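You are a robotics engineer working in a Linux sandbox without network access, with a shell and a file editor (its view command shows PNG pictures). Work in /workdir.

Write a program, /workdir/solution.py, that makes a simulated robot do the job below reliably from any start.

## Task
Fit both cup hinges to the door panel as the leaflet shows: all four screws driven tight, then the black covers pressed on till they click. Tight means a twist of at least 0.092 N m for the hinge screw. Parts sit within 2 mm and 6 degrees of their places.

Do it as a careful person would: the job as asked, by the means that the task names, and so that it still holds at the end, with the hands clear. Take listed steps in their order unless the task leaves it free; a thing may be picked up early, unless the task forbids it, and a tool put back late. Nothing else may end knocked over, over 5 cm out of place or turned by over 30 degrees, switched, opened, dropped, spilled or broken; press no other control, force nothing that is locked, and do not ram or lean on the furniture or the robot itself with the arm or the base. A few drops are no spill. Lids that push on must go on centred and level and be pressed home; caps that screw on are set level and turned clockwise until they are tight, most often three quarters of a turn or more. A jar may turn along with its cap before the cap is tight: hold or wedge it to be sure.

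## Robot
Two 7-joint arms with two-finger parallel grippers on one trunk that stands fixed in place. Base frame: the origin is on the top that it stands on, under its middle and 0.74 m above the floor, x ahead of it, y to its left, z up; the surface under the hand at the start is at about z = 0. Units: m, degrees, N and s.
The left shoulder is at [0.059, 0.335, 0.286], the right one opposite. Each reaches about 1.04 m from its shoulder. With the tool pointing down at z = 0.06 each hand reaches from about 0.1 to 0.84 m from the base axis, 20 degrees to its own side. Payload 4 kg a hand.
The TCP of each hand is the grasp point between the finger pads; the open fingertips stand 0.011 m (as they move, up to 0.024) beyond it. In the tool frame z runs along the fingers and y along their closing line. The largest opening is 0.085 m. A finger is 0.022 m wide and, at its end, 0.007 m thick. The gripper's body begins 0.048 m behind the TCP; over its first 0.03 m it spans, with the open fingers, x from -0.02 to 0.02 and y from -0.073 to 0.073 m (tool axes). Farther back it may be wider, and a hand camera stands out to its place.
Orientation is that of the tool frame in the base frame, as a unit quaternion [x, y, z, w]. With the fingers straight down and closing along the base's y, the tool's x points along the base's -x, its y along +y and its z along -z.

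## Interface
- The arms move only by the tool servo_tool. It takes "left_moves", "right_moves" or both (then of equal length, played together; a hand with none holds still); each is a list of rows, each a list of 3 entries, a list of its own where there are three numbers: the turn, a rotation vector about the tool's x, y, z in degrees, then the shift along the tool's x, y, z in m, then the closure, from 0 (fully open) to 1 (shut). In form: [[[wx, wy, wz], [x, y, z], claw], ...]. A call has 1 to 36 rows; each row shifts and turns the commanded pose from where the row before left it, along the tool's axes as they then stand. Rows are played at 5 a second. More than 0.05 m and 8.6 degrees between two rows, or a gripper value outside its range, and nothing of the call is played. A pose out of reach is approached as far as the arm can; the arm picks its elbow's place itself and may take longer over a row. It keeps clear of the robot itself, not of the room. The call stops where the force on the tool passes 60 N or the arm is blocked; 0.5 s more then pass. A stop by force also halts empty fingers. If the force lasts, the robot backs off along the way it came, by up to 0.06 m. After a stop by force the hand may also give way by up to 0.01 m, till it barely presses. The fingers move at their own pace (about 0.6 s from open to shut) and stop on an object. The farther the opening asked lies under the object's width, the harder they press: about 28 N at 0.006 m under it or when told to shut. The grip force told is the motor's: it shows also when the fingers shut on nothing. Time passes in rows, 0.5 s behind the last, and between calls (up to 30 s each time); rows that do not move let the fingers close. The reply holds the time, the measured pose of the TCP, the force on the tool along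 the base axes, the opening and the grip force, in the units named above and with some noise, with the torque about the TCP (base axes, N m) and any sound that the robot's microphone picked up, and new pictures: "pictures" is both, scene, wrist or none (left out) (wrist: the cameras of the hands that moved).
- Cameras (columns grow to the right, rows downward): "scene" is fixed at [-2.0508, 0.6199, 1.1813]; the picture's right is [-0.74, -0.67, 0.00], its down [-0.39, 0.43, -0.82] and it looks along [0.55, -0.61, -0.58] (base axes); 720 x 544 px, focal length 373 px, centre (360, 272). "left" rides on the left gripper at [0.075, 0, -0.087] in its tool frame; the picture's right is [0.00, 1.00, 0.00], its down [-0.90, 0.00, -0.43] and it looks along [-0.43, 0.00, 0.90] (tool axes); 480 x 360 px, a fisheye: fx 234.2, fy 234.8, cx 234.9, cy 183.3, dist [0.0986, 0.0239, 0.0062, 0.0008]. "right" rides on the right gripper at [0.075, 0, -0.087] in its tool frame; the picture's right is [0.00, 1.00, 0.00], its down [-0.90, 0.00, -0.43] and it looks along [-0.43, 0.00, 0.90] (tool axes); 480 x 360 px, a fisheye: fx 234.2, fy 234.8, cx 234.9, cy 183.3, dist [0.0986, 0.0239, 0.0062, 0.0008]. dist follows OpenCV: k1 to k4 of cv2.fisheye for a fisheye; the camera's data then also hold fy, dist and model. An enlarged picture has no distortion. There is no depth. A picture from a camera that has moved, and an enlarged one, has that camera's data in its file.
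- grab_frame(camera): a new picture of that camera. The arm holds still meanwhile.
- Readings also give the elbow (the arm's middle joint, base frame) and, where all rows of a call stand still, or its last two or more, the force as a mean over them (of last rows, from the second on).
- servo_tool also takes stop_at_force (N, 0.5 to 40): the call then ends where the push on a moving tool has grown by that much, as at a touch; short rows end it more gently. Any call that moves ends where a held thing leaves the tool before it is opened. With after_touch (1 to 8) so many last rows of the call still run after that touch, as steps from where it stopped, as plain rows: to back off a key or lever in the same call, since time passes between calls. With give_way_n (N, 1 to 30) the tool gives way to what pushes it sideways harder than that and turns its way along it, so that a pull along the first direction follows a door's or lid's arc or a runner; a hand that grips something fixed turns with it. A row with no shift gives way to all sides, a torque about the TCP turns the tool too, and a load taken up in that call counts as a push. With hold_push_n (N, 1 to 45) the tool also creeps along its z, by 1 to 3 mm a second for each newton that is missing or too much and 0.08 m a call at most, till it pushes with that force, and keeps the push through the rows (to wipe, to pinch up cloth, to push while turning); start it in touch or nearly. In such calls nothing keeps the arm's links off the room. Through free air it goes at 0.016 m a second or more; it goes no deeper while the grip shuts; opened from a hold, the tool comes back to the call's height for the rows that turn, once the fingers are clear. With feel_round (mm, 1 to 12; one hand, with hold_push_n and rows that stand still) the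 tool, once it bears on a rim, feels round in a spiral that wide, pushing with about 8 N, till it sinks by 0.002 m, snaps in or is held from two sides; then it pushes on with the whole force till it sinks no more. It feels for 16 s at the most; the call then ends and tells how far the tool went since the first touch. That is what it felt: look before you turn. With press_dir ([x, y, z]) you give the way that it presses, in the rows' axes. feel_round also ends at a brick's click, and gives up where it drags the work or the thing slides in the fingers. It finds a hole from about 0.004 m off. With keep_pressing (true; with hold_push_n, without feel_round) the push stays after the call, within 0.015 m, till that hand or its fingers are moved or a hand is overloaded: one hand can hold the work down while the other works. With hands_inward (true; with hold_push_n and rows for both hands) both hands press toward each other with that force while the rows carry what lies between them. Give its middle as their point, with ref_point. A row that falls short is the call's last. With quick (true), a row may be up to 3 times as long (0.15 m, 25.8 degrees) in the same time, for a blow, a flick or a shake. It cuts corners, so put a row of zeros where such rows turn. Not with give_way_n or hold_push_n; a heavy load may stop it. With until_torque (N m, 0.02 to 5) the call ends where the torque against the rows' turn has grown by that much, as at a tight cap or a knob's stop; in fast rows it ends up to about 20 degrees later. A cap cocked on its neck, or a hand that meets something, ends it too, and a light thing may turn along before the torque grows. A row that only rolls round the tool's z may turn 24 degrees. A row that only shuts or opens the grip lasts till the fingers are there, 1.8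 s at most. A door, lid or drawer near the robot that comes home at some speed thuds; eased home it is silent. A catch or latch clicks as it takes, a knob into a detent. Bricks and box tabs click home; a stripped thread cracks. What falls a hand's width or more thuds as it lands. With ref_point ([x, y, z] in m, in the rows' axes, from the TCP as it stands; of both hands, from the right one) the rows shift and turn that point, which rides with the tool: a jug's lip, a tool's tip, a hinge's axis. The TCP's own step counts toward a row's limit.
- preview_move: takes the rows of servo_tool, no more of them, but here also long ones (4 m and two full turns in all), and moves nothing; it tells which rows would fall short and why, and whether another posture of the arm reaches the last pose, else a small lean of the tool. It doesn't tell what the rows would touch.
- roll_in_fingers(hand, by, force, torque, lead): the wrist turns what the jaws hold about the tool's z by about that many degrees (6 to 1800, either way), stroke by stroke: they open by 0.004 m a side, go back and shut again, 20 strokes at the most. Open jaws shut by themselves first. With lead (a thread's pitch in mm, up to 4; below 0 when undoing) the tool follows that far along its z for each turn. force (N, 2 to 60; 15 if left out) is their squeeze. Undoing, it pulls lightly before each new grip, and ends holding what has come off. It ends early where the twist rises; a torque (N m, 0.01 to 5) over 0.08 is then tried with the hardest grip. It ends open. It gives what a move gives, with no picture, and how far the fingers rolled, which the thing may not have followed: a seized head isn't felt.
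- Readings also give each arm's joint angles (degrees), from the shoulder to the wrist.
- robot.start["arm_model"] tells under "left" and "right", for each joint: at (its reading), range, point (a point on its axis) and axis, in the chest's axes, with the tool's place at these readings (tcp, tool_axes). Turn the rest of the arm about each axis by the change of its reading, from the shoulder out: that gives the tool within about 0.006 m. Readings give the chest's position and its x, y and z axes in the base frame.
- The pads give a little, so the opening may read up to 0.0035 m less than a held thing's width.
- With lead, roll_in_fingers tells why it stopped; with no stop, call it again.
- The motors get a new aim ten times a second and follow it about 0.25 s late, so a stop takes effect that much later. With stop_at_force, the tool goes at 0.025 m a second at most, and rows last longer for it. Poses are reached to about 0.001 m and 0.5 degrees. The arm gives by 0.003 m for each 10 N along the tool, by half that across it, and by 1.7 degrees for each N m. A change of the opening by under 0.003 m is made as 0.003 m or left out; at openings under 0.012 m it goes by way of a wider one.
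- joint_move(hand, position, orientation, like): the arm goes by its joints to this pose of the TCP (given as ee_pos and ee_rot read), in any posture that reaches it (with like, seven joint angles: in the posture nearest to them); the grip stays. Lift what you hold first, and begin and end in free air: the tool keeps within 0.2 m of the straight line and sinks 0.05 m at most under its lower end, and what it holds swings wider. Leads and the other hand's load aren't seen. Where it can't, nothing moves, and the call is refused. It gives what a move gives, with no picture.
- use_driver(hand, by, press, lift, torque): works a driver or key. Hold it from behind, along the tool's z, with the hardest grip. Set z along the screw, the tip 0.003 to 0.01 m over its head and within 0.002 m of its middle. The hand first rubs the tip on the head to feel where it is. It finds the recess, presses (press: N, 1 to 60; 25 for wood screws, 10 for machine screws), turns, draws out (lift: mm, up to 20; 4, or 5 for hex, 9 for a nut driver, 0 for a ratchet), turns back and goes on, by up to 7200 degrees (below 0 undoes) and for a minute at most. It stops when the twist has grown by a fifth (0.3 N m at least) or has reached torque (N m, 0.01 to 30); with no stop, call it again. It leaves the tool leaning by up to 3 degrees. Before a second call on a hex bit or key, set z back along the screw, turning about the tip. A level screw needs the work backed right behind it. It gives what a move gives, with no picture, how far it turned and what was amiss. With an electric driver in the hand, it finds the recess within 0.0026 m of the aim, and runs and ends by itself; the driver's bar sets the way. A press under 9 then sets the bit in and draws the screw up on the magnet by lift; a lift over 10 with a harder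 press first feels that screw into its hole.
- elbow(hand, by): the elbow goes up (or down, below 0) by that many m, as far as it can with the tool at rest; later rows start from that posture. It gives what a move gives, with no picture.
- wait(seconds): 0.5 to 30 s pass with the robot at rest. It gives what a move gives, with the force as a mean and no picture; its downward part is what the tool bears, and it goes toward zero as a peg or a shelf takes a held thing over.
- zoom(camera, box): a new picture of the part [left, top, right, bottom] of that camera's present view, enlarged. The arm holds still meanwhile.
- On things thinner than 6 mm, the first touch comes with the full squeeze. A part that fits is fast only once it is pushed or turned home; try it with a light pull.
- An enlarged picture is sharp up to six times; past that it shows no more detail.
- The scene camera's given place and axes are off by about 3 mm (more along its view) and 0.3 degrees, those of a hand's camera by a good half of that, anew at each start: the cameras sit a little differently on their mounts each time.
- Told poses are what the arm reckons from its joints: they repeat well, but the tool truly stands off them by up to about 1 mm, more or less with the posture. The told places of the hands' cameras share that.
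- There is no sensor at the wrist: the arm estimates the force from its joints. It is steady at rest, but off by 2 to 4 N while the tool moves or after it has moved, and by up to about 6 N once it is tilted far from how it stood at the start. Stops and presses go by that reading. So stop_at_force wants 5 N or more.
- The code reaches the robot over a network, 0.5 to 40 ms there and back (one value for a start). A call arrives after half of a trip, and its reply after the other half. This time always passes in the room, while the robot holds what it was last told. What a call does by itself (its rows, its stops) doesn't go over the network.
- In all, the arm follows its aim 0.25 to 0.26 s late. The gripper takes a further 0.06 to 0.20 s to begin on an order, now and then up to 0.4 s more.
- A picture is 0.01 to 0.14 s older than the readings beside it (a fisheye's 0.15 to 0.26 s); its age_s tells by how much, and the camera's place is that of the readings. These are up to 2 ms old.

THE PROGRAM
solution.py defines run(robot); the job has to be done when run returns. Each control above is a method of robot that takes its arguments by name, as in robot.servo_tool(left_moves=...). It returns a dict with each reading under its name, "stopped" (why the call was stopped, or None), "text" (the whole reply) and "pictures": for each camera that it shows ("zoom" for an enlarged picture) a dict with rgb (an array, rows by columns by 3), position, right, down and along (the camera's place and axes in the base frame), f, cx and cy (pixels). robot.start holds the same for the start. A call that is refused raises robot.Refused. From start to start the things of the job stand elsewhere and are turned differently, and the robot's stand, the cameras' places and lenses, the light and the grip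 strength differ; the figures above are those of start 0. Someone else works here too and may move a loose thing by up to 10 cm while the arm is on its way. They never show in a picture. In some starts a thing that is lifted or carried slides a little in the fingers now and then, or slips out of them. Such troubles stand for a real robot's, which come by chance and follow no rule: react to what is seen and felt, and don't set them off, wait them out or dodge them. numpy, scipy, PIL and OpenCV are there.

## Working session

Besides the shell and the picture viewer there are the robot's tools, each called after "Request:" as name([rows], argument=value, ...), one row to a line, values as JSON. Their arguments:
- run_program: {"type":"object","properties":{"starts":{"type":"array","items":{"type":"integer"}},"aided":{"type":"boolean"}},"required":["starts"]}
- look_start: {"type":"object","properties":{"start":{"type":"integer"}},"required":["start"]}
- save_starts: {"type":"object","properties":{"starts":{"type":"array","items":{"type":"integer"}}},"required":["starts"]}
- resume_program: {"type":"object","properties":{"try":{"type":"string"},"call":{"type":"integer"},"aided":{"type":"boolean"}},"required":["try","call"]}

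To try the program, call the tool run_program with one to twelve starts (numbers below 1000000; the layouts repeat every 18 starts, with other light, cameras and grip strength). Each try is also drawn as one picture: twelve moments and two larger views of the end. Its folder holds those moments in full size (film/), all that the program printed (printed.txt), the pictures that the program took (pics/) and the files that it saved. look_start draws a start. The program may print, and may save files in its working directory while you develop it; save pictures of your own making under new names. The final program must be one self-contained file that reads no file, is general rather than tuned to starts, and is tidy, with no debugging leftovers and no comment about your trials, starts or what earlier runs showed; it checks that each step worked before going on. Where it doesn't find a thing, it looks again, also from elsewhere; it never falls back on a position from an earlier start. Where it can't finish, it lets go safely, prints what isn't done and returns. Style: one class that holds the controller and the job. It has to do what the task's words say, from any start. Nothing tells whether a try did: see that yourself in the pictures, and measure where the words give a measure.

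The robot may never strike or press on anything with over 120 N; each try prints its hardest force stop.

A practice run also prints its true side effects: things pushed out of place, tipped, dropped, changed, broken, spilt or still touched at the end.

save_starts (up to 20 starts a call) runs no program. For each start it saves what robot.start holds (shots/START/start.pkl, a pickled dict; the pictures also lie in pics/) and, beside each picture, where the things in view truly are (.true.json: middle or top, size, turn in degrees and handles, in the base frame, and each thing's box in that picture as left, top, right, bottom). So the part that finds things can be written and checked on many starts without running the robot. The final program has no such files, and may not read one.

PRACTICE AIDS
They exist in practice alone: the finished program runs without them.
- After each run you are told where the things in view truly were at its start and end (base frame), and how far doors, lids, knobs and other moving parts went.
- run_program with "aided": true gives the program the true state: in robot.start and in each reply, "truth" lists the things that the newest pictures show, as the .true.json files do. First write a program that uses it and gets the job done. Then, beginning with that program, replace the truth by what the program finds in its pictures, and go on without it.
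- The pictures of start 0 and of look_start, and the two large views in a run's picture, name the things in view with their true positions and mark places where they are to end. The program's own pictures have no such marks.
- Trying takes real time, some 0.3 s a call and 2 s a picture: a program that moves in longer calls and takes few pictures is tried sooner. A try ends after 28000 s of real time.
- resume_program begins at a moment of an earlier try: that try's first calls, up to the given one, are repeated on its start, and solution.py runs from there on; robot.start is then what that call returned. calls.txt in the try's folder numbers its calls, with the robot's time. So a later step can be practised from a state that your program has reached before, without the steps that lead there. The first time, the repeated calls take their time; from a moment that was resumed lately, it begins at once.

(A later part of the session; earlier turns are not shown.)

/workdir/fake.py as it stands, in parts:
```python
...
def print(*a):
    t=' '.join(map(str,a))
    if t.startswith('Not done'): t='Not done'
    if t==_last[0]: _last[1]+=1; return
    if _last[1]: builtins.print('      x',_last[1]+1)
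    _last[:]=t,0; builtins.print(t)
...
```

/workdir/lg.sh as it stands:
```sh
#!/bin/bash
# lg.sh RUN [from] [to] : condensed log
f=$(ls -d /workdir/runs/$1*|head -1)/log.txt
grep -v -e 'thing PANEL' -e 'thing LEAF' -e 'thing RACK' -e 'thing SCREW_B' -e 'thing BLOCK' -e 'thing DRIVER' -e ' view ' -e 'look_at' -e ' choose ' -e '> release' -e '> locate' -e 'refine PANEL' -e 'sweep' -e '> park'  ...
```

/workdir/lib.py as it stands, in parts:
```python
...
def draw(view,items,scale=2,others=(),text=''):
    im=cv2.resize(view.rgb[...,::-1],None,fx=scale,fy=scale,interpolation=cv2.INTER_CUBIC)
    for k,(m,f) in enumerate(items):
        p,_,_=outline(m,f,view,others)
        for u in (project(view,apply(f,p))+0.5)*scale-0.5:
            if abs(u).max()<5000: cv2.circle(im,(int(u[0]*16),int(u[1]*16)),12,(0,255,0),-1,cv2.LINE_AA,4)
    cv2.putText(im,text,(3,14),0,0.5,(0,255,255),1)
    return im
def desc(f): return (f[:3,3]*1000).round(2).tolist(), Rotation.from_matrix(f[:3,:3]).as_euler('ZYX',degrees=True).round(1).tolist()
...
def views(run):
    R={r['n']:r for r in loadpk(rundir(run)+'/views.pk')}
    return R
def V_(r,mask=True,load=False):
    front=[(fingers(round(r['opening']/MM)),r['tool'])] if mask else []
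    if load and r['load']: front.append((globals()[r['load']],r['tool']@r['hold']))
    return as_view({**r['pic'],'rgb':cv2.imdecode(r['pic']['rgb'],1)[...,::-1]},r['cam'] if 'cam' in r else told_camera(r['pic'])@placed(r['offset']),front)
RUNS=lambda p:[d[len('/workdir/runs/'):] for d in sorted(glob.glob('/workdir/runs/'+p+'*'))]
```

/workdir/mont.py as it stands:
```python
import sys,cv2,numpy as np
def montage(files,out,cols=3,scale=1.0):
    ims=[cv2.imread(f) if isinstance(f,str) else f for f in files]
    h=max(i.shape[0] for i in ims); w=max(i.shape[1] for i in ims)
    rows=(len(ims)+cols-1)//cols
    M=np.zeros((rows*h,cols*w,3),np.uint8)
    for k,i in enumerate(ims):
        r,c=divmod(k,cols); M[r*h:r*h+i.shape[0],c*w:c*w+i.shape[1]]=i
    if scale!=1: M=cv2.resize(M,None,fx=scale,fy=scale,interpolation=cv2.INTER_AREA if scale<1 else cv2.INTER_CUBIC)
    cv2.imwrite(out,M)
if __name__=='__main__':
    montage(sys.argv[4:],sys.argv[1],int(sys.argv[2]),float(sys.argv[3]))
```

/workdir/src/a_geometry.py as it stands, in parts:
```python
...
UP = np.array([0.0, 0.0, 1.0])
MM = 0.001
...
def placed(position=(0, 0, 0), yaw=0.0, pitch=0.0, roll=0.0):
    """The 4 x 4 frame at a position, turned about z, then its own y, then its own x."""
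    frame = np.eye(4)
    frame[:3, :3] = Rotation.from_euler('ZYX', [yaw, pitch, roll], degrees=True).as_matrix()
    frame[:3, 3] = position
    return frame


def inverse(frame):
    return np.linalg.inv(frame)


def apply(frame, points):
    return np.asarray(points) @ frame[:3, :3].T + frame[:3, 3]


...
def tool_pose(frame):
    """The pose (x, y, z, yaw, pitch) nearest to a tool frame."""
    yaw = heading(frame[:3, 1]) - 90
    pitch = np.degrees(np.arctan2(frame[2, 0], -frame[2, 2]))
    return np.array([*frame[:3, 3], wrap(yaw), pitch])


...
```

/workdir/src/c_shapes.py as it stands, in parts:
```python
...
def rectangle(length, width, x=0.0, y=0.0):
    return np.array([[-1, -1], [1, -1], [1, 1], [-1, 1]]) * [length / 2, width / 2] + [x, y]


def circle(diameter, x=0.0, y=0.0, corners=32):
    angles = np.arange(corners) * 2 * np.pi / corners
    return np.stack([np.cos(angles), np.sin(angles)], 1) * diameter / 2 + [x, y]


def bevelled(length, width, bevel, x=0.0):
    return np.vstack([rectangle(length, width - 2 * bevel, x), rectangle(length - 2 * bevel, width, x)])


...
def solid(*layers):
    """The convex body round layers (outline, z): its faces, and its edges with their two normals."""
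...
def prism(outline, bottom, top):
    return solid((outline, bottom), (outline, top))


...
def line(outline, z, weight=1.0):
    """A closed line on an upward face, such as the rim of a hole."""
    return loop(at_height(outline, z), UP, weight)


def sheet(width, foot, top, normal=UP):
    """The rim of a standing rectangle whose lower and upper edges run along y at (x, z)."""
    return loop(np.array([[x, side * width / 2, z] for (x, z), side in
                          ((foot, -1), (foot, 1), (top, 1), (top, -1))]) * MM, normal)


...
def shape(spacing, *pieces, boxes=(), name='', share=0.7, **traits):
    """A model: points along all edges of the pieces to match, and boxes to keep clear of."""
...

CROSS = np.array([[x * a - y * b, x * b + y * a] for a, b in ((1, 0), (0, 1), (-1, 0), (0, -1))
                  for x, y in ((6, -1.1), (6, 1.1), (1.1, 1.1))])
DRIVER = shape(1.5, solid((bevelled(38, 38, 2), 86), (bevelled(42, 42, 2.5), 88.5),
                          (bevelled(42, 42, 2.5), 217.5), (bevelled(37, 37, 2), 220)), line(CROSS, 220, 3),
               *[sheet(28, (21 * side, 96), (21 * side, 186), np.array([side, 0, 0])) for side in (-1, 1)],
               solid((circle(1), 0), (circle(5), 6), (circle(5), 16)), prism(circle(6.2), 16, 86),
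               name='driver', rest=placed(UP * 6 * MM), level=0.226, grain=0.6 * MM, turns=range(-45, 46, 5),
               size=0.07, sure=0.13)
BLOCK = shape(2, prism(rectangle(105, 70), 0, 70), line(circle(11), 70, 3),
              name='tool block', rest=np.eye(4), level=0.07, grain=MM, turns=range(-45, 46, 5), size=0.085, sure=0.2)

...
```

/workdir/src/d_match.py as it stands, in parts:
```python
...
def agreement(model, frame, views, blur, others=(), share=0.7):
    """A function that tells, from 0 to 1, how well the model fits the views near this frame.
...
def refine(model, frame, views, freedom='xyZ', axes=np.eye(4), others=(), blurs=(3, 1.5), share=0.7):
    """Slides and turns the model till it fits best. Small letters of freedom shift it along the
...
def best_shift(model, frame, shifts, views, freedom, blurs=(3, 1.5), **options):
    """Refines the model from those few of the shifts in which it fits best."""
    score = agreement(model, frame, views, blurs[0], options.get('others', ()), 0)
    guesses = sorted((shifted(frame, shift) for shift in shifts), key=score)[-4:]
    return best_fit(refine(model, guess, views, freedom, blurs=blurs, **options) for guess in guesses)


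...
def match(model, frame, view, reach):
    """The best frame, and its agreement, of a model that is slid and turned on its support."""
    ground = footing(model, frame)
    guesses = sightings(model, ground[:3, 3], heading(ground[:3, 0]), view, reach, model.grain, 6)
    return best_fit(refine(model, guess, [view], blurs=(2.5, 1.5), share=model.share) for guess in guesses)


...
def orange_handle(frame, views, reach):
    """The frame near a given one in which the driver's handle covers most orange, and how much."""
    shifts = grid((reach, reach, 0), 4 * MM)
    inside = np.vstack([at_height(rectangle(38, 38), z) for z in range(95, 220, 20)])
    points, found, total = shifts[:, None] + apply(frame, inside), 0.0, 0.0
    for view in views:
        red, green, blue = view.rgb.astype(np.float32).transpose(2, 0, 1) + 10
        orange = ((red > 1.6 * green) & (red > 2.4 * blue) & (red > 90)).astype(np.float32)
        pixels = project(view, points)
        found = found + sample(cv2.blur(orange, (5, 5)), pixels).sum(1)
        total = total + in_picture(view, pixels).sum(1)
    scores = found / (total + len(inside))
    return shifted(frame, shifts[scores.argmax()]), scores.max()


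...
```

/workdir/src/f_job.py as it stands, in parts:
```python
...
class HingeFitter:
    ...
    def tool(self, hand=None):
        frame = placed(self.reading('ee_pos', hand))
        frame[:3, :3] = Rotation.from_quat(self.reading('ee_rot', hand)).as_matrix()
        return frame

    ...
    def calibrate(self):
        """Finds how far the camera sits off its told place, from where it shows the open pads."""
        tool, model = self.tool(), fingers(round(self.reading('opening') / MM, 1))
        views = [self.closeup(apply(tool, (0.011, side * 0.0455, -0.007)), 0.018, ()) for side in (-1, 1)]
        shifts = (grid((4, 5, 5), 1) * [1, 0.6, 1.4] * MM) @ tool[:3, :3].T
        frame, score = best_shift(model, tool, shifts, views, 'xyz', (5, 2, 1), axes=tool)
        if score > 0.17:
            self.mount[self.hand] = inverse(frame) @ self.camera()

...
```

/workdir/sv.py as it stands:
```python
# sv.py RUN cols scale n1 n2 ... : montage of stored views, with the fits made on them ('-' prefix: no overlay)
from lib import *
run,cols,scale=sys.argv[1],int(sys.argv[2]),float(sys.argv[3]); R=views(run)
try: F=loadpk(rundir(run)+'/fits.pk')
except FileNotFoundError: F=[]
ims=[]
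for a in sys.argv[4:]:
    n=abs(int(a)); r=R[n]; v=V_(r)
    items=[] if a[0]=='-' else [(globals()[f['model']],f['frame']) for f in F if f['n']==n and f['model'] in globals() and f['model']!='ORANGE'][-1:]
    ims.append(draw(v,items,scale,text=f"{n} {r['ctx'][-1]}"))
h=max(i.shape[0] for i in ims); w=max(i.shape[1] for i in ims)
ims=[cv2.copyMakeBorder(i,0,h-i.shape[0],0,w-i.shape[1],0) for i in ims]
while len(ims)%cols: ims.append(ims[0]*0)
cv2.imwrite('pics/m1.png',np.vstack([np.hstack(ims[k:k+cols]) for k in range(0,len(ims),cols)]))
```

```bash
cd /workdir && sed -i "s/grep -v -e 'thing PANEL'/grep -v -E 'thing SCREW.* 0\\\\.0[0-9] ' \$f | grep -v -e 'thing PANEL'/; s/-e ' text ' \$f/-e ' text '/" lg.sh && W=150 ./lg.sh 026 56 330 | grep -v ' at ' | sed 's/best_shift //' | head -90
```

```text
 56.0 c54 >> find_furnishings l
 56.0 c54 fit v27 orange_handle ORANGE (433.3 280.0 6.0|0.0 0.0 0.0) 0.45 from 
 56.0 c54 >> find_parts l
 56.0 c54 thing HINGE (427.1 -214.3 0.0|73.4 0.0 0.0) 0.5 
 56.0 c54 thing HINGE (530.1 -206.9 0.0|150.4 0.0 0.0) 0.53 
 56.0 c54 thing COVER (132.4 -156.1 0.0|-62.2 0.0 0.0) 0.4 
 56.0 c54 thing COVER (339.5 -203.5 0.0|-40.4 0.0 0.0) 0.44 
 56.0 c54 thing SCREW (112.0 125.1 4.4|0.0 79.0 0.0) 0.22 
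 56.0 c54 thing SCREW (254.5 -140.9 4.4|0.0 79.0 0.0) 0.18 
 56.0 c54 thing SCREW (261.5 -77.4 4.4|0.0 79.0 0.0) 0.1 
 56.0 c54 thing SCREW (124.0 -12.4 4.4|0.0 79.0 0.0) 0.17 
 56.0 c54 thing SCREW (462.0 -285.9 4.4|0.0 79.0 0.0) 0.12 
 56.0 c54 thing SCREW (521.0 -225.4 4.4|0.0 79.0 0.0) 0.11 
 56.0 c54 thing SCREW (546.0 -187.9 4.4|0.0 79.0 0.0) 0.15 
 56.0 c54 thing SCREW (374.5 -121.9 4.4|0.0 79.0 0.0) 0.16 
 56.0 c54 > fit_hinge l the right hinge
 96.3 c59 * joint_move stop: (267.6 630.3 350.1|-125 -0) F [0.9, -0.5, -0.2]
 105.6 c64 fit v28 match HINGE (530.1 -207.4 0.0|150.7 0.0 0.0) 0.56
 105.6 c64 fit v28 refine HINGE (530.1 -207.2 -0.1|150.6 -0.3 -0.2) 0.58
 105.6 c64 fit v28 refine HINGE (530.0 -207.2 -0.2|150.5 -0.3 -0.3) 0.58
 105.6 c64 fit v28 refine HINGE (530.1 -207.2 -0.1|150.6 -0.3 -0.2) 0.58
 112.2 c66 feel False (521.4 -202.5 53.5|151 0) F [-0.1, 0.0, 3.1] load None
 117.6 c69 hold True (10.3 0.0 51.8|180.0 0.0 180.0) off (-0.3 0.0 0.2|0.0 0.0 0.0) open 0.0168
 124.9 c72 fit v29 HINGE (437.2 46.3 62.4|4.7 -5.2 0.2) 0.52
 124.9 c72 hold True (7.5 -0.3 57.5|180.0 4.8 180.0) off (2.5 -0.3 -5.5|0.0 -4.8 -0.0) open 0.0168
 124.9 c74 fit v31 joined (354.7 62.6 0.0|4.6 0.0 0.0) 0.73
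 124.9 c74 fit v31 refine joined (354.8 62.8 0.0|4.6 0.0 0.0) 0.70
 130.6 c76 feel False (450.8 -15.3 77.0|5 5) F [-0.9, 0.9, 0.3] load (438.5 -16.6 20.4|4.6 -0.0 -0.0)
 141.8 c86 hover True (451.0 -14.3 77.8|5 5) F [-1.0, 0.2, 0.2] load (438.7 -15.6 21.2|4.6 -0.0 -0.0)
 144.7 c87 * servo_tool stop: row 12 (right hand): (450.8 -14.3 62.7|5 5) F [-1.5, -0.3, 2.5]
 145.8 c88 feel True (450.8 -14.3 62.7|5 5) F [-1.4, -0.3, 2.3] load (438.4 -15.6 6.1|4.6 0.1 -0.0)
 150.4 c91 fit v32 refine HINGE (438.2 -16.1 6.5|4.7 3.0 0.0) 0.48
 150.4 c91 fit v32 refine HINGE (438.2 -16.1 6.5|4.7 3.0 0.0) 0.48
 150.4 c91 fit v32 refine HINGE (438.2 -16.1 6.5|4.6 3.0 -0.0) 0.48
 150.4 c91 > fit_hinge r the left hinge
 167.5 c100 fit v33 match HINGE (427.7 -215.7 0.0|74.2 0.0 0.0) 0.49
 167.5 c100 fit v33 refine HINGE (427.8 -215.6 -0.3|73.9 -0.6 -0.2) 0.55
 167.5 c100 fit v33 refine HINGE (427.9 -215.6 -0.4|73.8 -0.6 -0.2) 0.55
 167.5 c100 fit v33 refine HINGE (427.9 -215.5 -0.3|73.8 -0.7 -0.2) 0.55
 174.0 c102 feel False (430.7 -205.2 53.1|74 -0) F [0.2, 1.8, 1.8] load None
 179.4 c105 hold True (10.0 0.0 52.3|180.0 0.0 180.0) off (-0.0 0.0 -0.3|0.0 0.0 0.0) open 0.0172
 191.7 c111 fit v34 HINGE (430.3 93.7 66.8|4.9 -0.1 0.0) 0.53
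 191.7 c111 hold True (9.7 -0.1 52.3|180.0 0.2 180.0) off (0.3 -0.1 -0.3|0.0 -0.2 -0.0) open 0.0168
 191.7 c113 fit v36 joined (355.3 60.7 0.0|5.1 0.0 0.0) 0.59
 191.7 c113 fit v36 refine joined (355.2 61.2 0.0|5.1 0.0 0.0) 0.43
 197.4 c115 feel False (435.2 154.2 73.5|5 -0) F [-0.4, 0.3, 1.5] load (425.6 153.2 21.2|4.9 -0.2 -0.0)
 209.8 c126 hover True (434.4 154.0 73.8|5 -0) F [-0.8, 1.0, -1.0] load (424.8 153.0 21.5|4.9 -0.2 -0.0)
 212.6 c127 * servo_tool stop: row 11 (right hand): (435.3 154.4 57.8|5 -0) F [1.8, 1.7, 2.5]
 213.7 c128 feel True (435.3 154.4 57.8|5 -0) F [1.4, 1.4, 2.2] load (425.7 153.4 5.5|4.9 -0.2 -0.0)
 218.2 c131 fit v37 refine HINGE (425.4 153.2 6.5|5.0 3.0 0.0) 0.47
 218.2 c131 fit v37 refine HINGE (425.5 153.1 6.5|4.9 3.0 0.0) 0.47
 218.2 c131 fit v37 refine HINGE (425.4 153.2 6.5|5.0 3.0 -0.0) 0.47
 218.2 c131 > stand_screw r the right screw of the right hinge
 222.3 c134 fit v38 match SCREW (111.7 117.9 4.4|-79.7 79.0 0.0) 0.15
 222.3 c134 glitter 0.395
 236.9 c140 fit v39 match SCREW (111.7 117.4 4.4|-83.4 79.0 -0.0) 0.24
 236.9 c140 glitter 0.186
 240.8 c142 feel False (111.2 117.9 29.6|-114 -20) F [-1.3, 0.4, 2.1] load None
 246.3 c146 hold True (7.8 0.0 21.6|0.0 -81.0 0.0) off (-0.1 0.0 0.3|0.0 0.0 0.0) open 0.0096
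 246.3 c146 >>> set_down r
 253.2 c150 feel False (350.4 -34.7 49.3|-120 -20) F [-0.7, 0.4, 2.8] load (350.4 -34.7 26.3|-120.3 79.1 -0.0)
 254.4 c151 hover True (350.4 -34.6 49.4|-120 -20) F [0.4, 0.3, 2.6] load (350.4 -34.5 26.4|-120.0 79.2 -0.3)
 256.3 c152 feel False (350.8 -34.4 45.5|-120 -20) F [-1.6, 1.2, 1.0] load (350.8 -34.3 22.5|-120.0 79.2 -0.2)
 263.7 c157 fit v40 match SCREW (349.5 -34.0 22.4|-89.4 79.0 -0.0) 0.23
 263.7 c157 glitter 0.440
 272.2 c161 fit v41 match SCREW (350.3 -33.9 22.4|-88.8 79.0 0.0) 0.25
 272.2 c161 glitter 0.487
 276.1 c163 feel False (350.1 -34.4 45.6|-89 0) F [-0.7, 1.4, 1.4] load None
 291.5 c176 hold True (-0.3 0.0 21.0|180.0 -79.0 180.0) off (0.2 0.0 0.2|0.0 0.0 0.0) open 0.0088
 291.5 c176 >>> set_down r
 297.0 c180 feel False (342.8 55.0 47.3|-120 -0) F [0.2, 0.2, 0.5] load (342.6 54.8 26.3|-121.3 78.9 -1.1)
 298.1 c181 hover True (342.8 56.1 47.4|-120 0) F [0.5, -1.3, -0.3] load (342.8 55.9 26.4|-118.6 79.1 1.1)
 300.1 c182 feel False (342.6 56.1 43.0|-120 0) F [-0.5, 0.7, 2.0] load (342.6 55.9 22.0|-118.6 79.1 1.1)
 307.1 c187 fit v42 match SCREW (341.5 55.9 22.4|-120.2 79.0 0.0) 0.24
 307.1 c187 glitter 0.368
 329.3 c196 fit v43 match SCREW (341.9 57.2 22.4|-119.4 79.0 0.0) 0.25
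 329.3 c196 glitter 0.320
```

```bash
cd /workdir && W=135 ./lg.sh 026 330 1130 | grep -v -e ' at ' -e glitter -e 'match SCREW' -e set_down -e 'feel False' -e 'hold True.*open 0.00' -e 'hover True'| sed 's/best_shift //' | head -120
```

```text
 361.0 c217 fit v44 SCREW (415.3 -16.0 55.0|34.9 0.2 -2.6) 0.27
 361.0 c219 fit v46 joined (355.2 64.6 0.0|4.5 0.0 0.0) 0.46
 361.0 c219 fit v46 refine joined (355.4 64.9 0.0|4.5 0.0 0.0) 0.54
 379.9 c233 * servo_tool stop: row 11 (left hand): (420.0 -45.5 50.5|34 -17) F [1.1, 0.1, 1.4]
 381.1 c234 feel True (420.1 -45.4 50.5|34 -17) F [0.8, -0.1, 1.4] load (431.1 -36.6 31.3|34.4 -0.2 -0.0)
 385.8 c239 fit v48 joined (354.6 64.7 0.0|4.3 0.0 0.0) 0.45
 385.8 c239 fit v48 refine joined (355.0 65.0 0.0|4.3 0.0 0.0) 0.42
 385.8 c240 fit v49 SCREW (431.9 -36.4 30.5|4.4 0.0 0.0) 0.30
 385.8 c240 screw seat (1.1 0.6 12.5|-0.0 0.0 0.0)
 385.8 c240 > stand_screw l the left screw of the right hinge
 482.5 c301 fit v54 SCREW (414.1 -19.6 55.6|-25.8 -0.2 -3.6) 0.32
 482.5 c303 fit v56 joined (351.6 61.2 0.0|5.7 0.0 0.0) 0.43
 482.5 c303 fit v56 refine joined (352.4 61.3 0.0|5.7 0.0 0.0) 0.48
 500.6 c317 * servo_tool stop: row 6 (right hand): (412.3 10.8 52.0|-24 -17) F [-1.7, -0.4, 2.0]
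 501.7 c318 feel True (412.3 10.8 52.0|-24 -17) F [-1.6, -0.5, 1.8] load (425.4 5.9 33.9|-24.2 -0.1 0.1)
 503.4 c319 !! TROUBLE in insert : the screw did not go in
 503.4 c319 > stand_screw r the left screw of the right hinge
 507.5 c324 fit v57 SCREW (413.6 -21.0 56.6|-24.3 0.1 0.0) 0.33
 507.5 c326 fit v59 joined (352.8 61.9 0.0|5.5 0.0 0.0) 0.47
 507.5 c326 fit v59 refine joined (353.1 62.0 0.0|5.5 0.0 0.0) 0.49
 521.9 c336 * servo_tool stop: row 11 (right hand): (413.7 10.5 49.1|-24 -17) F [-0.2, 0.4, 1.9]
 523.0 c337 feel True (413.8 10.5 49.2|-24 -17) F [0.8, 0.6, 2.1] load (426.8 5.6 31.0|-24.3 0.2 -0.2)
 527.8 c342 fit v61 joined (351.7 62.6 0.0|4.9 0.0 0.0) 0.35
 527.8 c342 fit v61 refine joined (351.2 62.1 0.0|4.9 0.0 0.0) 0.35
 527.8 c343 fit v62 SCREW (425.1 6.1 32.0|5.0 0.0 0.0) 0.32
 527.8 c343 screw seat (0.9 0.4 14.0|-0.0 0.0 0.0)
 527.8 c343 > stand_screw r the right screw of the left hinge
 626.4 c406 fit v67 SCREW (416.5 100.8 56.6|4.7 0.3 1.4) 0.23
 626.4 c408 fit v69 joined (354.0 61.7 0.0|4.5 0.0 0.0) 0.38
 626.4 c408 fit v69 refine joined (354.3 61.9 0.0|4.5 0.0 0.0) 0.57
 640.8 c418 * servo_tool stop: row 10 (right hand): (400.3 130.0 45.8|4 -25) F [-2.3, 2.4, 1.6]
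 642.0 c419 feel True (400.3 130.1 45.8|4 -25) F [-2.4, 1.8, 1.5] load (416.5 130.5 30.2|3.9 -0.0 -0.1)
 646.7 c424 fit v71 joined (351.9 61.3 0.0|5.0 0.0 0.0) 0.33
 646.7 c424 fit v71 refine joined (352.0 62.1 0.0|5.0 0.0 0.0) 0.30
 646.7 c425 fit v72 SCREW (415.7 130.4 31.0|4.8 0.0 0.0) 0.26
 646.7 c425 screw seat (1.4 0.1 13.0|0.0 0.0 0.0)
 646.7 c425 > stand_screw r the left screw of the left hinge
 744.8 c487 fit v77 SCREW (412.7 144.4 55.7|4.9 0.2 -0.4) 0.31
 744.8 c489 fit v79 joined (353.0 61.1 0.0|5.0 0.0 0.0) 0.45
 744.8 c489 fit v79 refine joined (353.9 62.0 0.0|5.0 0.0 0.0) 0.38
 763.4 c503 * servo_tool stop: row 8 (right hand): (396.3 173.2 47.4|5 -25) F [0.2, 1.8, 0.8]
 764.5 c504 feel True (396.3 173.2 47.4|5 -25) F [0.1, 1.2, 0.8] load (412.8 174.6 30.4|4.9 0.3 -0.0)
 769.2 c509 fit v81 joined (352.7 59.5 0.0|5.7 0.0 0.0) 0.34
 769.2 c509 fit v81 refine joined (353.9 59.7 0.0|5.7 0.0 0.0) 0.39
 769.2 c510 fit v82 SCREW (411.2 174.1 31.5|5.5 0.0 0.0) 0.28
 769.2 c510 screw seat (0.3 0.6 13.5|-0.0 0.0 0.0)
 769.2 c510 > drive_screw r the right screw of the right hinge
 783.0 c516 * joint_move stop: (270.1 -628.9 350.0|125 0) F [0.4, 1.2, 1.7]
 789.8 c521 fit v83 match DRIVER (430.1 282.1 6.0|-1.6 0.0 0.0) 0.30
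 789.8 c521 fit v83 orange_handle ORANGE (430.1 282.1 6.0|-1.6 0.0 0.0) 0.41 from 
 803.5 c526 hold True (-2.1 0.0 198.8|-0.0 0.0 180.0) off (-0.1 0.0 0.2|0.0 0.0 0.0) open 0.0424
 812.1 c532 fit v85 DRIVER (450.6 -38.7 66.5|-174.4 -0.2 -0.2) 0.25
 812.1 c532 hold True (-1.5 -0.1 198.1|0.0 0.3 179.8) off (0.5 0.1 0.9|-0.0 -0.3 -0.2) open 0.042
 812.1 c534 fit v87 joined (352.4 63.9 0.0|4.7 0.0 0.0) 0.53
 812.1 c534 fit v87 refine joined (352.5 64.1 0.0|4.7 0.0 0.0) 0.41
 812.1 c535 fit v88 SCREW (428.9 -37.6 31.0|4.8 0.0 0.0) 0.54
 812.1 c535 screw seat (-0.3 -0.2 13.0|-0.0 0.0 0.0)
 851.2 c545 * use_driver stop: the twist has grown heard: click turned 0.0 (427.5 -35.6 222.2|8 0) F [-0.3, -0.1, -5.3]
 860.7 c553 fit v90 DRIVER (429.1 -38.1 65.8|-172.6 -0.4 0.6) 0.25
 860.7 c553 hold True (-1.5 0.1 197.9|0.0 0.3 179.7) off (0.5 -0.1 1.1|-0.0 -0.3 -0.3) open 0.042
 860.7 c553 !! TROUBLE in drive_screw : the screw was not driven home
 860.7 c553 > drive_screw l the right screw of the right hinge
 864.8 c559 fit v92 DRIVER (442.7 -38.6 60.8|-175.5 -1.4 0.6) 0.25
 864.8 c559 hold True (2.7 -1.6 203.4|-0.0 1.9 -179.6) off (4.7 1.6 -4.4|0.0 -1.9 0.4) open 0.042
 864.8 c561 fit v94 joined (351.7 64.0 0.0|4.6 0.0 0.0) 0.50
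 864.8 c561 fit v94 refine joined (351.7 64.4 0.0|4.6 0.0 0.0) 0.56
 864.8 c562 fit v95 SCREW (427.7 -37.7 22.5|4.6 0.0 0.0) 0.53
 864.8 c562 screw seat (-0.5 -0.3 4.5|0.0 0.0 0.0)
 904.5 c574 * use_driver stop: the bit has left its recess turned 0.0 (423.8 -41.7 221.8|5 -3) F [-0.4, -0.6, -3.0]
 913.4 c582 fit v97 DRIVER (431.2 -44.6 60.7|-175.1 0.4 1.1) 0.24
 913.4 c582 hold True (3.7 -1.1 201.9|-0.0 2.5 -179.7) off (5.7 1.1 -2.9|0.0 -2.5 0.3) open 0.042
 913.4 c582 !! TROUBLE in drive_screw : the screw was not driven home
 913.4 c582 > drive_screw l the right screw of the right hinge
 918.3 c588 fit v99 DRIVER (441.6 -31.0 56.3|-145.2 -0.6 0.6) 0.26
 918.3 c588 hold True (5.8 -1.5 203.6|-0.0 3.1 -179.6) off (7.8 1.5 -4.6|0.0 -3.1 0.4) open 0.042
 918.3 c590 fit v101 joined (352.2 63.6 0.0|4.5 0.0 0.0) 0.56
 918.3 c590 fit v101 refine joined (352.3 64.0 0.0|4.5 0.0 0.0) 0.55
 918.3 c591 fit v102 SCREW (428.5 -37.9 21.0|4.6 0.0 0.0) 0.53
 918.3 c591 screw seat (-0.1 -0.1 3.0|0.0 0.0 0.0)
1018.0 c595 * use_driver stop: the bit has found no recess turned 0.0 (421.7 -36.1 222.0|34 -3) F [0.4, -0.3, -2.6]
1027.3 c603 fit v104 DRIVER (434.7 -32.1 56.8|-145.6 2.6 1.3) 0.32
1027.3 c603 hold True (-2.4 1.2 205.7|0.1 0.3 179.6) off (-0.4 -1.2 -6.7|-0.1 -0.3 -0.4) open 0.042
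1027.3 c603 !! TROUBLE in drive_screw : the screw was not driven home
1027.3 c603 > drive_screw l the right screw of the right hinge
1032.4 c609 fit v106 DRIVER (445.6 -36.4 56.1|-175.7 -0.4 0.0) 0.35
1032.4 c609 hold True (-2.0 1.4 205.6|0.1 0.4 179.6) off (-0.0 -1.4 -6.6|-0.1 -0.4 -0.4) open 0.042
1032.4 c611 fit v108 joined (351.0 65.8 0.0|4.7 0.0 0.0) 0.51
1032.4 c611 fit v108 refine joined (351.1 66.1 0.0|4.7 0.0 0.0) 0.59
1032.4 c612 fit v109 SCREW (427.3 -35.7 22.5|4.8 0.0 0.0) 0.52
1032.4 c612 screw seat (-0.5 -0.2 4.5|-0.0 0.0 0.0)
1060.3 c616 * use_driver stop: the twist has grown heard: click, click turned 0.0 (425.2 -34.4 222.4|7 0) F [0.5, -1.8, -5.5]
1069.6 c624 fit v111 DRIVER (429.8 -35.4 57.9|-172.9 0.3 0.4) 0.33
1069.6 c624 hold True (-4.6 1.2 205.7|0.1 -0.3 179.6) off (-2.6 -1.2 -6.7|-0.1 0.3 -0.4) open 0.042
1069.6 c624 > drive_screw l the left screw of the right hinge
1073.9 c630 fit v113 DRIVER (438.6 12.3 66.9|-175.0 -0.9 -0.3) 0.33
1073.9 c630 hold True (-1.7 2.1 205.7|0.1 0.6 179.4) off (0.3 -2.1 -6.7|-0.1 -0.6 -0.6) open 0.042
1073.9 c632 fit v115 joined (350.9 65.6 0.0|4.7 0.0 0.0) 0.53
1073.9 c632 fit v115 refine joined (351.0 65.6 0.0|4.7 0.0 0.0) 0.56
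1073.9 c633 fit v116 SCREW (423.5 8.9 32.0|4.7 0.0 0.0) 0.52
1073.9 c633 screw seat (-0.3 0.1 14.0|0.0 0.0 0.0)
1105.7 c638 * use_driver stop: the twist has grown heard: click turned 0.0 (421.3 13.4 222.2|6 0) F [-0.4, -0.9, -5.5]
1114.7 c646 fit v118 DRIVER (424.2 9.4 58.0|-174.3 -0.3 1.3) 0.32
1114.7 c646 hold True (-3.0 1.0 205.5|0.1 0.1 179.7) off (-1.0 -1.0 -6.5|-0.1 -0.1 -0.3) open 0.042
1114.7 c646 > drive_screw l the right screw of the left hinge
1119.8 c652 fit v120 DRIVER (428.8 143.9 65.4|-145.5 -0.5 -0.3) 0.32
1119.8 c652 hold True (-1.7 1.4 205.7|0.1 0.6 179.6) off (0.3 -1.4 -6.7|-0.1 -0.6 -0.4) open 0.042
1119.8 c654 fit v122 joined (350.5 66.2 0.0|4.4 0.0 0.0) 0.53
1119.8 c654 fit v122 refine joined (350.4 66.4 0.0|4.4 0.0 0.0) 0.54
1119.8 c655 fit v123 SCREW (413.2 133.7 32.0|4.2 0.0 0.0) 0.52
1119.8 c655 screw seat (-0.1 -0.2 14.0|0.0 0.0 0.0)
```

```bash
cd /workdir && cat > t22.py <<'EOF'
from lib import *
run=sys.argv[1]; R=views(run)
for n,r in R.items():
    if r['load']=='DRIVER' and r['ctx'][-1]=='locate_load':
        T={t['name']:t for t in r['truth']}; a=T.get('electric cross screwdriver'); b=T.get('electric cross screwdriver shaft')
        if a: print(n,r['hand'][0],(apply(inverse(r['tool']),a['centre'])*1000).round(1),a['tilt'],b and (apply(inverse(r['tool']),b['centre'])*1000).round(1))
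EOF
python t22.py 026 | awk 'NR%2==0'; python sv.py 026 3 1 83 84 85 -105 -106 106
```

```text
85 l [-2.2 -0.5 48.6] 0 None
90 l [-1.5 -0.2 48.7] 1 None
92 l [-2.3 -0.  48.2] 0 None
97 l [-2.2 -0.5 48.6] 3 None
99 l [-2.   0.5 48.1] 2 None
104 l [-0.1  0.3 48.1] 4 None
106 l [ 0.6 -0.3 47.7] 1 None
111 l [ 0.2  0.  48.6] 1 None
113 l [ 0.  -0.1 48.6] 1 None
118 l [ 0.4 -0.4 48.5] 2 None
120 l [-0.1 -0.1 48.1] 1 None
125 l [-0.   0.2 47.9] 2 None
127 l [-0.3  0.4 48.7] 2 None
132 l [ 0.5 -0.3 48.1] 1 None
134 l [-0.6  0.7 48.4] 2 None
```

View /workdir/pics/m1.png

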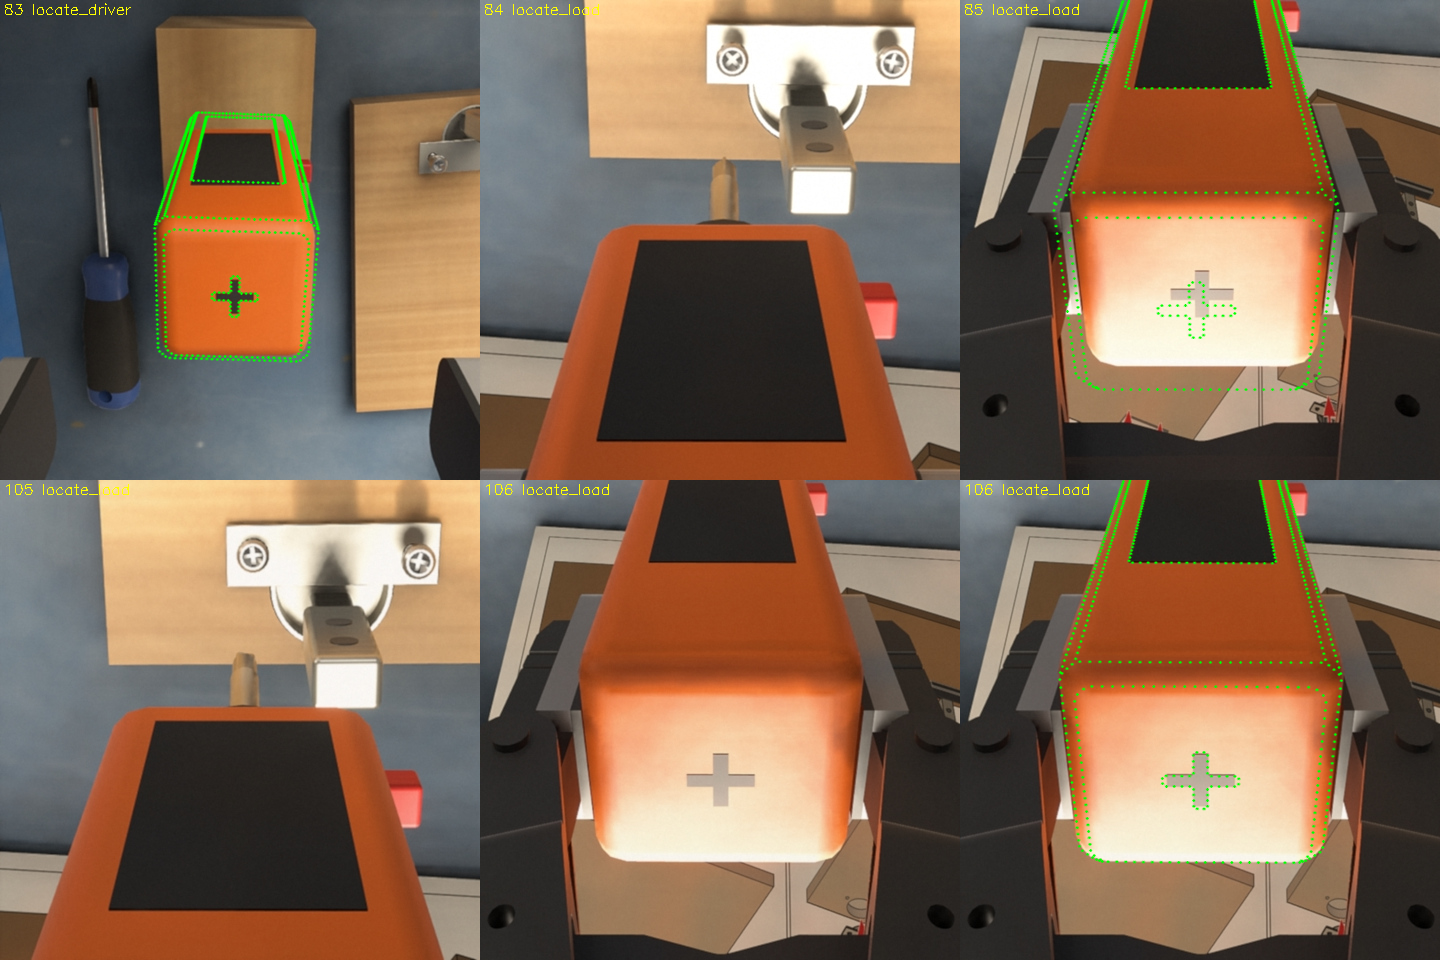

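```bash
cd /workdir && cat > t23.py <<'EOF'
from lib import *
R=views('026')
print([t for t in R[83]['truth'] if 'electric' in t['name']])
def model(p):
    top,l1,l0,lw,bot,cr,bev,w=p
    C=np.array([[x*a-y*b,x*b+y*a] for a,b in ((1,0),(0,1),(-1,0),(0,-1)) for x,y in ((cr,-1.1),(cr,1.1),(1.1,1.1))])
    return shape(1.5,solid((bevelled(w-4,w-4,2),bot),(bevelled(w,w,2.5),bot+2.5),(bevelled(w,w,2.5),top-bev),(bevelled(w-2*bev,w-2*bev,2),top)),line(C,top,3),
      *[sheet(lw,(w/2*s,l0),(w/2*s,l1),np.array([s,0,0])) for s in(-1,1)],solid((circle(1),0),(circle(5),6),(circle(5),16)),prism(circle(6.2),16,bot))
sets=[]
for a,x in((84,-2.2),(91,-2.2),(105,0.2),(119,0)):
    vs=[V_(R[a]),V_(R[a+1])]; sets.append([vs,R[a]['tool']@placed((x*MM,0,.2014),roll=180),'xyXY'])
sets.append([[V_(R[83])],placed((.430,.2825,.006),-1),'xyZ'])
p=np.array([216,182,105,28,95,6,2.5,42.])
for it,bl in enumerate(((6,3),(3,2),(2,1.5),(1.5,))):
    m=model(p)
    for s in sets: s[1],sc=refine(m,s[1],s[0],s[2],blurs=bl,share=0); print('%.2f'%sc,end=' ')
    def f(p): m=model(p); return sum(agreement(m,s[1],s[0],bl[-1],share=0)(s[1]) for s in sets)
    for k in range(len(p)):
        c=[p+np.eye(len(p))[k]*d for d in np.arange(-4,4.1)*(1,1,3,.5,3,.3,.4,.3)[k]/(1+it)]; p=max(c,key=f)
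    print(p)
m=model(p)
for s in sets[:4]: print(desc(inverse(R[84 if s is sets[0] else 91 if s is sets[1] else 105 if s is sets[2] else 119]['tool'])@s[1]))
cv2.imwrite('pics/m1.png',np.hstack([draw(v,[(m,s[1])],1) for s in (sets[4],sets[2]) for v in s[0]]))
EOF
python t23.py
```

```text
[{'name': 'electric cross screwdriver', 'centre': [0.43, 0.282, 0.159], 'size': [0.042, 0.042, 0.134], 'yaw': 0.0, 'tilt': 0, 'foot_top_z': [0.092, 0.226]}]
0.24 0.38 0.33 0.41 0.47 [216.  182.  114.   28.   95.    5.1   2.9  42.3]
0.28 0.36 0.31 0.46 0.50 [216.   182.   114.    28.    95.     5.25   3.1   42.3 ]
0.25 0.33 0.26 0.43 0.45 [216.     182.     114.      28.      95.       5.25     2.9667  42.3   ]
0.25 0.33 0.27 0.43 0.46 [216.     182.     114.      28.      95.       5.325    2.9667  42.3   ]
([-11.66, 0.98, 201.35], [0.0, -1.9, 179.7])
([-9.61, -0.25, 201.45], [0.0, -0.8, -180.0])
([5.57, 3.35, 201.25], [-0.0, 2.7, 179.0])
([-5.03, 1.33, 201.4], [0.0, -0.4, 179.6])
```

View /workdir/pics/m1.png

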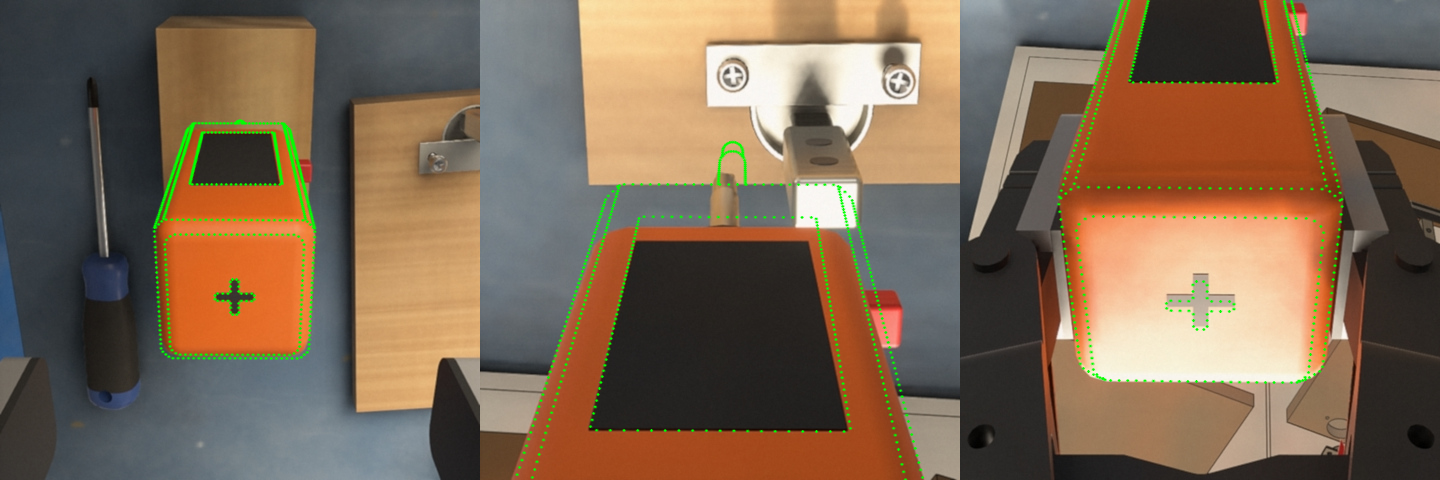

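```bash
cd /workdir && cat > t24.py <<'EOF'
from lib import *
R=views('026')
def hit(n,px,axis,val,frame=None):
    r=R[n]; v=V_(r); c=inverse(r['tool'] if frame is None else frame)@v.frame; d=c[:3,:3]@np.array([*((np.array(px)-v.centre)/v.focus),1]); e=c[:3,3]
    return ((e+d*(val*MM-e[axis])/d[axis])*1000).round(1)
print('cam',(inverse(R[84]['tool'])@R[84]['cam'])[:3,3]*1000)
for nm,n,px in (('label low L',84,(159,240)),('label low R',84,(327,240)),('label top L',84,(117,441)),('label top R',84,(366,441)),('bottom',84,(243,226)),('label top',85,(240,88)),('top near',85,(240,203))): print(nm,hit(n,px,0,18.8))
print('tip',hit(84,(243,157),2,201.4)); print('cross',hit(85,(242,294),0,-2.2),hit(85,(242,294),2,-18.6),'ends',hit(85,(211,294),2,-18.6),hit(85,(274,294),2,-18.6),hit(85,(242,271),2,-18.6),hit(85,(242,316),2,-18.6),'far',hit(85,(242,365),2,-18.6))
F=placed((.430,.2825,.006),-1); print('cam',(inverse(F)@R[83]['cam'])[:3,3]*1000)
for nm,px in (('label low L',(202,133)),('label low R',(272,133)),('label top L',(191,184)),('label top R',(285,184)),('bottom',(236,126))): print(nm,hit(83,px,0,21,F))
print('cross',hit(83,(235,297),2,220,F),hit(83,(216,297),2,220,F),hit(83,(254,297),2,220,F),'sides',hit(83,(158,300),2,218,F),hit(83,(314,300),2,218,F),hit(83,(235,356),2,219,F))
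EOF
python t24.py; grep -h mount runs/02[06]*/log.txt | cut -c 12-80
```

```text
cam [ 75.2888   0.4029 -92.8181]
label low L [ 18.8 -12.9  77.4]
label low R [18.8 13.5 77.2]
label top L [ 18.8 -12.8  11.3]
label top R [18.8 13.2 11.2]
bottom [18.8  0.3 84.5]
label top [18.8 -0.4 11.1]
top near [ 18.8  -0.2 -22.7]
tip [  0.4   0.3 201.4]
cross [ -2.2   0.  -19.2] [ -2.8   0.  -18.6] ends [ -2.8  -5.  -18.6] [ -2.8   5.2 -18.6] [  2.1   0.  -18.6] [ -7.7   0.  -18.6] far [-19.4  -0.  -18.6]
cam [ 81.0007  -1.5729 381.1155]
label low L [ 21.   13.4 125.1]
label low R [ 21.  -13.1 122.8]
label top L [ 21.  13. 189.]
label top R [ 21.  -14.6 187.2]
bottom [ 21.    0.7 112.1]
cross [ -0.1  -0.6 220. ] [ -0.2   4.4 220. ] [  0.   -5.6 220. ] sides [ -2.4  20.1 218. ] [ -1.5 -21.8 218. ] [-18.9  -0.8 219. ]
     mount (73.5 -1.8 -88.6|90.1 0.0 -25.4)
     mount (75.5 1.2 -87.3|90.1 0.0 -25.5)
     mount (75.8 -0.3 -86.4|90.0 -0.0 -25.4)
     mount (76.0 -0.2 -89.6|90.0 -0.0 -25.4)
     mount (73.6 -1.6 -86.3|90.0 0.1 -25.5)
     mount (75.6 -1.7 -89.1|89.9 0.0 -25.5)
     mount (74.8 0.8 -89.4|89.9 0.1 -25.5)
     mount (73.5 0.3 -83.8|90.0 0.1 -25.5)
     mount (75.8 0.3 -89.4|90.0 -0.0 -25.4)
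     mount (78.3 -0.7 -85.4|90.0 -0.0 -25.5)
     mount (74.5 1.2 -86.7|90.0 0.0 -25.6)
     mount (74.8 -0.7 -84.3|90.0 0.1 -25.5)
     mount (74.8 1.5 -86.8|90.1 0.0 -25.5)
     mount (75.3 0.4 -92.8|90.1 0.1 -25.4)
```

```bash
cd /workdir && python - <<'EOF'
s=open('src/c_shapes.py').read()
a=s.index("CROSS = "); b=s.index("BLOCK = shape(2, prism(rectangle(105")
s=s[:a]+'''CROSS = np.array([[x * a - y * b, x * b + y * a] for a, b in ((1, 0), (0, 1), (-1, 0), (0, -1))
                  for x, y in ((5.1, -1), (5.1, 1), (1, 1))])
HANDLE = solid(*[(np.vstack([circle(diameter, x, y, 12) for x, y in rectangle(32, 32)]), 167 + side * half)
                 for diameter, half in ((10, 48), (8.7, 50.5), (5, 52.3), (0.5, 53)) for side in (-1, 1)])
DRIVER = shape(1.5, HANDLE, line(CROSS, 220, 3), prism(circle(24), 86, 114), prism(circle(6.2), 16, 86),
               solid((circle(1), 0), (circle(5), 6), (circle(5), 16)),
               *[sheet(26, (21 * side, 124), (21 * side, 190), np.array([side, 0, 0])) for side in (-1, 1)],
               name='driver', rest=placed(UP * 6 * MM), level=0.226, grain=0.6 * MM, turns=range(-45, 46, 5),
               size=0.07, sure=0.2)
'''+s[b:]
open('src/c_shapes.py','w').write(s)
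s=open('src/d_match.py').read()
s=s.replace("for z in range(95, 220, 20)","for z in range(118, 220, 20)")
open('src/d_match.py','w').write(s)
EOF
cat > t23.py <<'EOF'
from lib import *
ims=[]
for run in ['026']+RUNS('020'):
  R=views(run); hold=DRIVER.grasps[0].hold
  for n,r in R.items():
    if r['ctx'][-1]=='locate_driver':
        f,s=match(DRIVER,[t[1] for t in r['things'] if t[0]=='DRIVER'][0],V_(r),.02); print(run,'block',desc(f),'%.2f'%s)
    if run=='026' and r['load']=='DRIVER' and r['ctx'][-1]=='locate_load' and R[n+1]['ctx'][-1]=='locate_load':
        vs=[V_(r),V_(R[n+1])]; tool=r['tool']; t=time.time(); hold=placed((-.002,0,.199),roll=180)
        f,s=best_shift(DRIVER,tool@hold,-UP*np.linspace(-.4,1,71)[:,None]*DRIVER.play,vs,'xyzXY',axes=placed(yaw=tool_pose(tool)[3]),share=0,blurs=(6,3,1.5))
        T=[t for t in r['truth'] if t['name']=='electric cross screwdriver'][0]
        print(n,desc(inverse(tool)@f),'%.2f'%s,'centre err',((apply(f,UP*.153)-T['centre'])*1000).round(1))
        if n in(84,98): ims+=[draw(v,[(DRIVER,f)],.8) for v in vs]
cv2.imwrite('pics/m1.png',np.hstack(ims))
EOF
python t23.py
```

```text
026 block ([430.2, 282.13, 6.0], [0.8, 0.0, 0.0]) 0.61
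84 ([-1.88, 0.57, 201.77], [-0.0, 0.2, 179.8]) 0.53 centre err [ 0.2  0.7 -0.2]
89 ([-0.49, 0.81, 201.88], [-0.0, 0.7, 179.8]) 0.51 centre err [ 0.6  0.5 -0.2]
90 ([0.56, 0.98, 201.69], [-0.0, 0.9, 179.7]) 0.26 centre err [ 0.2  0.5 -0. ]
91 ([-0.72, 0.73, 201.76], [-0.0, 0.5, 179.8]) 0.53 centre err [-0.2  0.2 -0.5]
96 ([-0.99, 0.92, 201.58], [0.0, 0.5, 179.7]) 0.52 centre err [-0.   0.7 -0. ]
97 ([-1.16, 0.93, 201.66], [0.0, 0.4, 179.7]) 0.27 centre err [ 0.1  0.7 -0.1]
98 ([-1.47, 0.87, 201.5], [0.0, 0.3, 179.8]) 0.55 centre err [ 0.4 -0.  -0.4]
103 ([-1.97, 1.49, 201.8], [0.0, -0.7, 179.5]) 0.53 centre err [ 0.1 -0.  -0.7]
104 ([-0.6, 1.64, 201.78], [0.0, -0.3, 179.5]) 0.31 centre err [-0.2 -0.2 -0.7]
105 ([-3.18, 1.35, 201.77], [0.0, -1.0, 179.6]) 0.50 centre err [ 1.   0.6 -1.1]
110 ([-1.94, 1.5, 201.69], [0.0, -0.7, 179.6]) 0.51 centre err [ 0.2  0.3 -0.1]
111 ([-2.32, 1.52, 201.85], [0.0, -0.8, 179.5]) 0.41 centre err [ 0.4  0.3 -0.3]
112 ([-2.14, 1.6, 201.85], [0.0, -0.7, 179.5]) 0.53 centre err [ 0.2  0.4 -0.3]
117 ([-1.77, 1.23, 201.7], [0.0, -0.7, 179.6]) 0.51 centre err [ 0.4  0.7 -0.2]
118 ([-1.5, 1.23, 201.81], [0.0, -0.5, 179.6]) 0.57 centre err [ 0.4  0.7 -0.3]
119 ([-1.99, 1.54, 201.81], [0.0, -0.7, 179.5]) 0.55 centre err [-0.2  0.4 -0.7]
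124 ([-1.8, 1.5, 201.54], [0.0, -0.7, 179.5]) 0.54 centre err [-0.  -0.  -0.6]
125 ([-0.72, 1.26, 201.82], [0.0, -0.3, 179.6]) 0.48 centre err [-0.1 -0.1 -0.9]
126 ([-1.68, 1.23, 201.54], [0.0, -0.7, 179.6]) 0.53 centre err [-0.2 -0.3  0.1]
131 ([-2.98, 1.34, 201.63], [0.0, -1.0, 179.6]) 0.53 centre err [ 0.3  0.9 -0.6]
132 ([0.21, 1.22, 201.77], [0.0, -0.1, 179.6]) 0.64 centre err [-0.2  0.5 -0.7]
133 ([-3.0, 1.31, 201.99], [0.0, -1.0, 179.6]) 0.54 centre err [ 0.2  0.5 -0.6]
020_start36 block ([379.6, 331.6, 6.0], [0.5, 0.0, 0.0]) 0.65
020_start44 block ([380.27, 331.09, 6.0], [0.3, 0.0, 0.0]) 0.62
```

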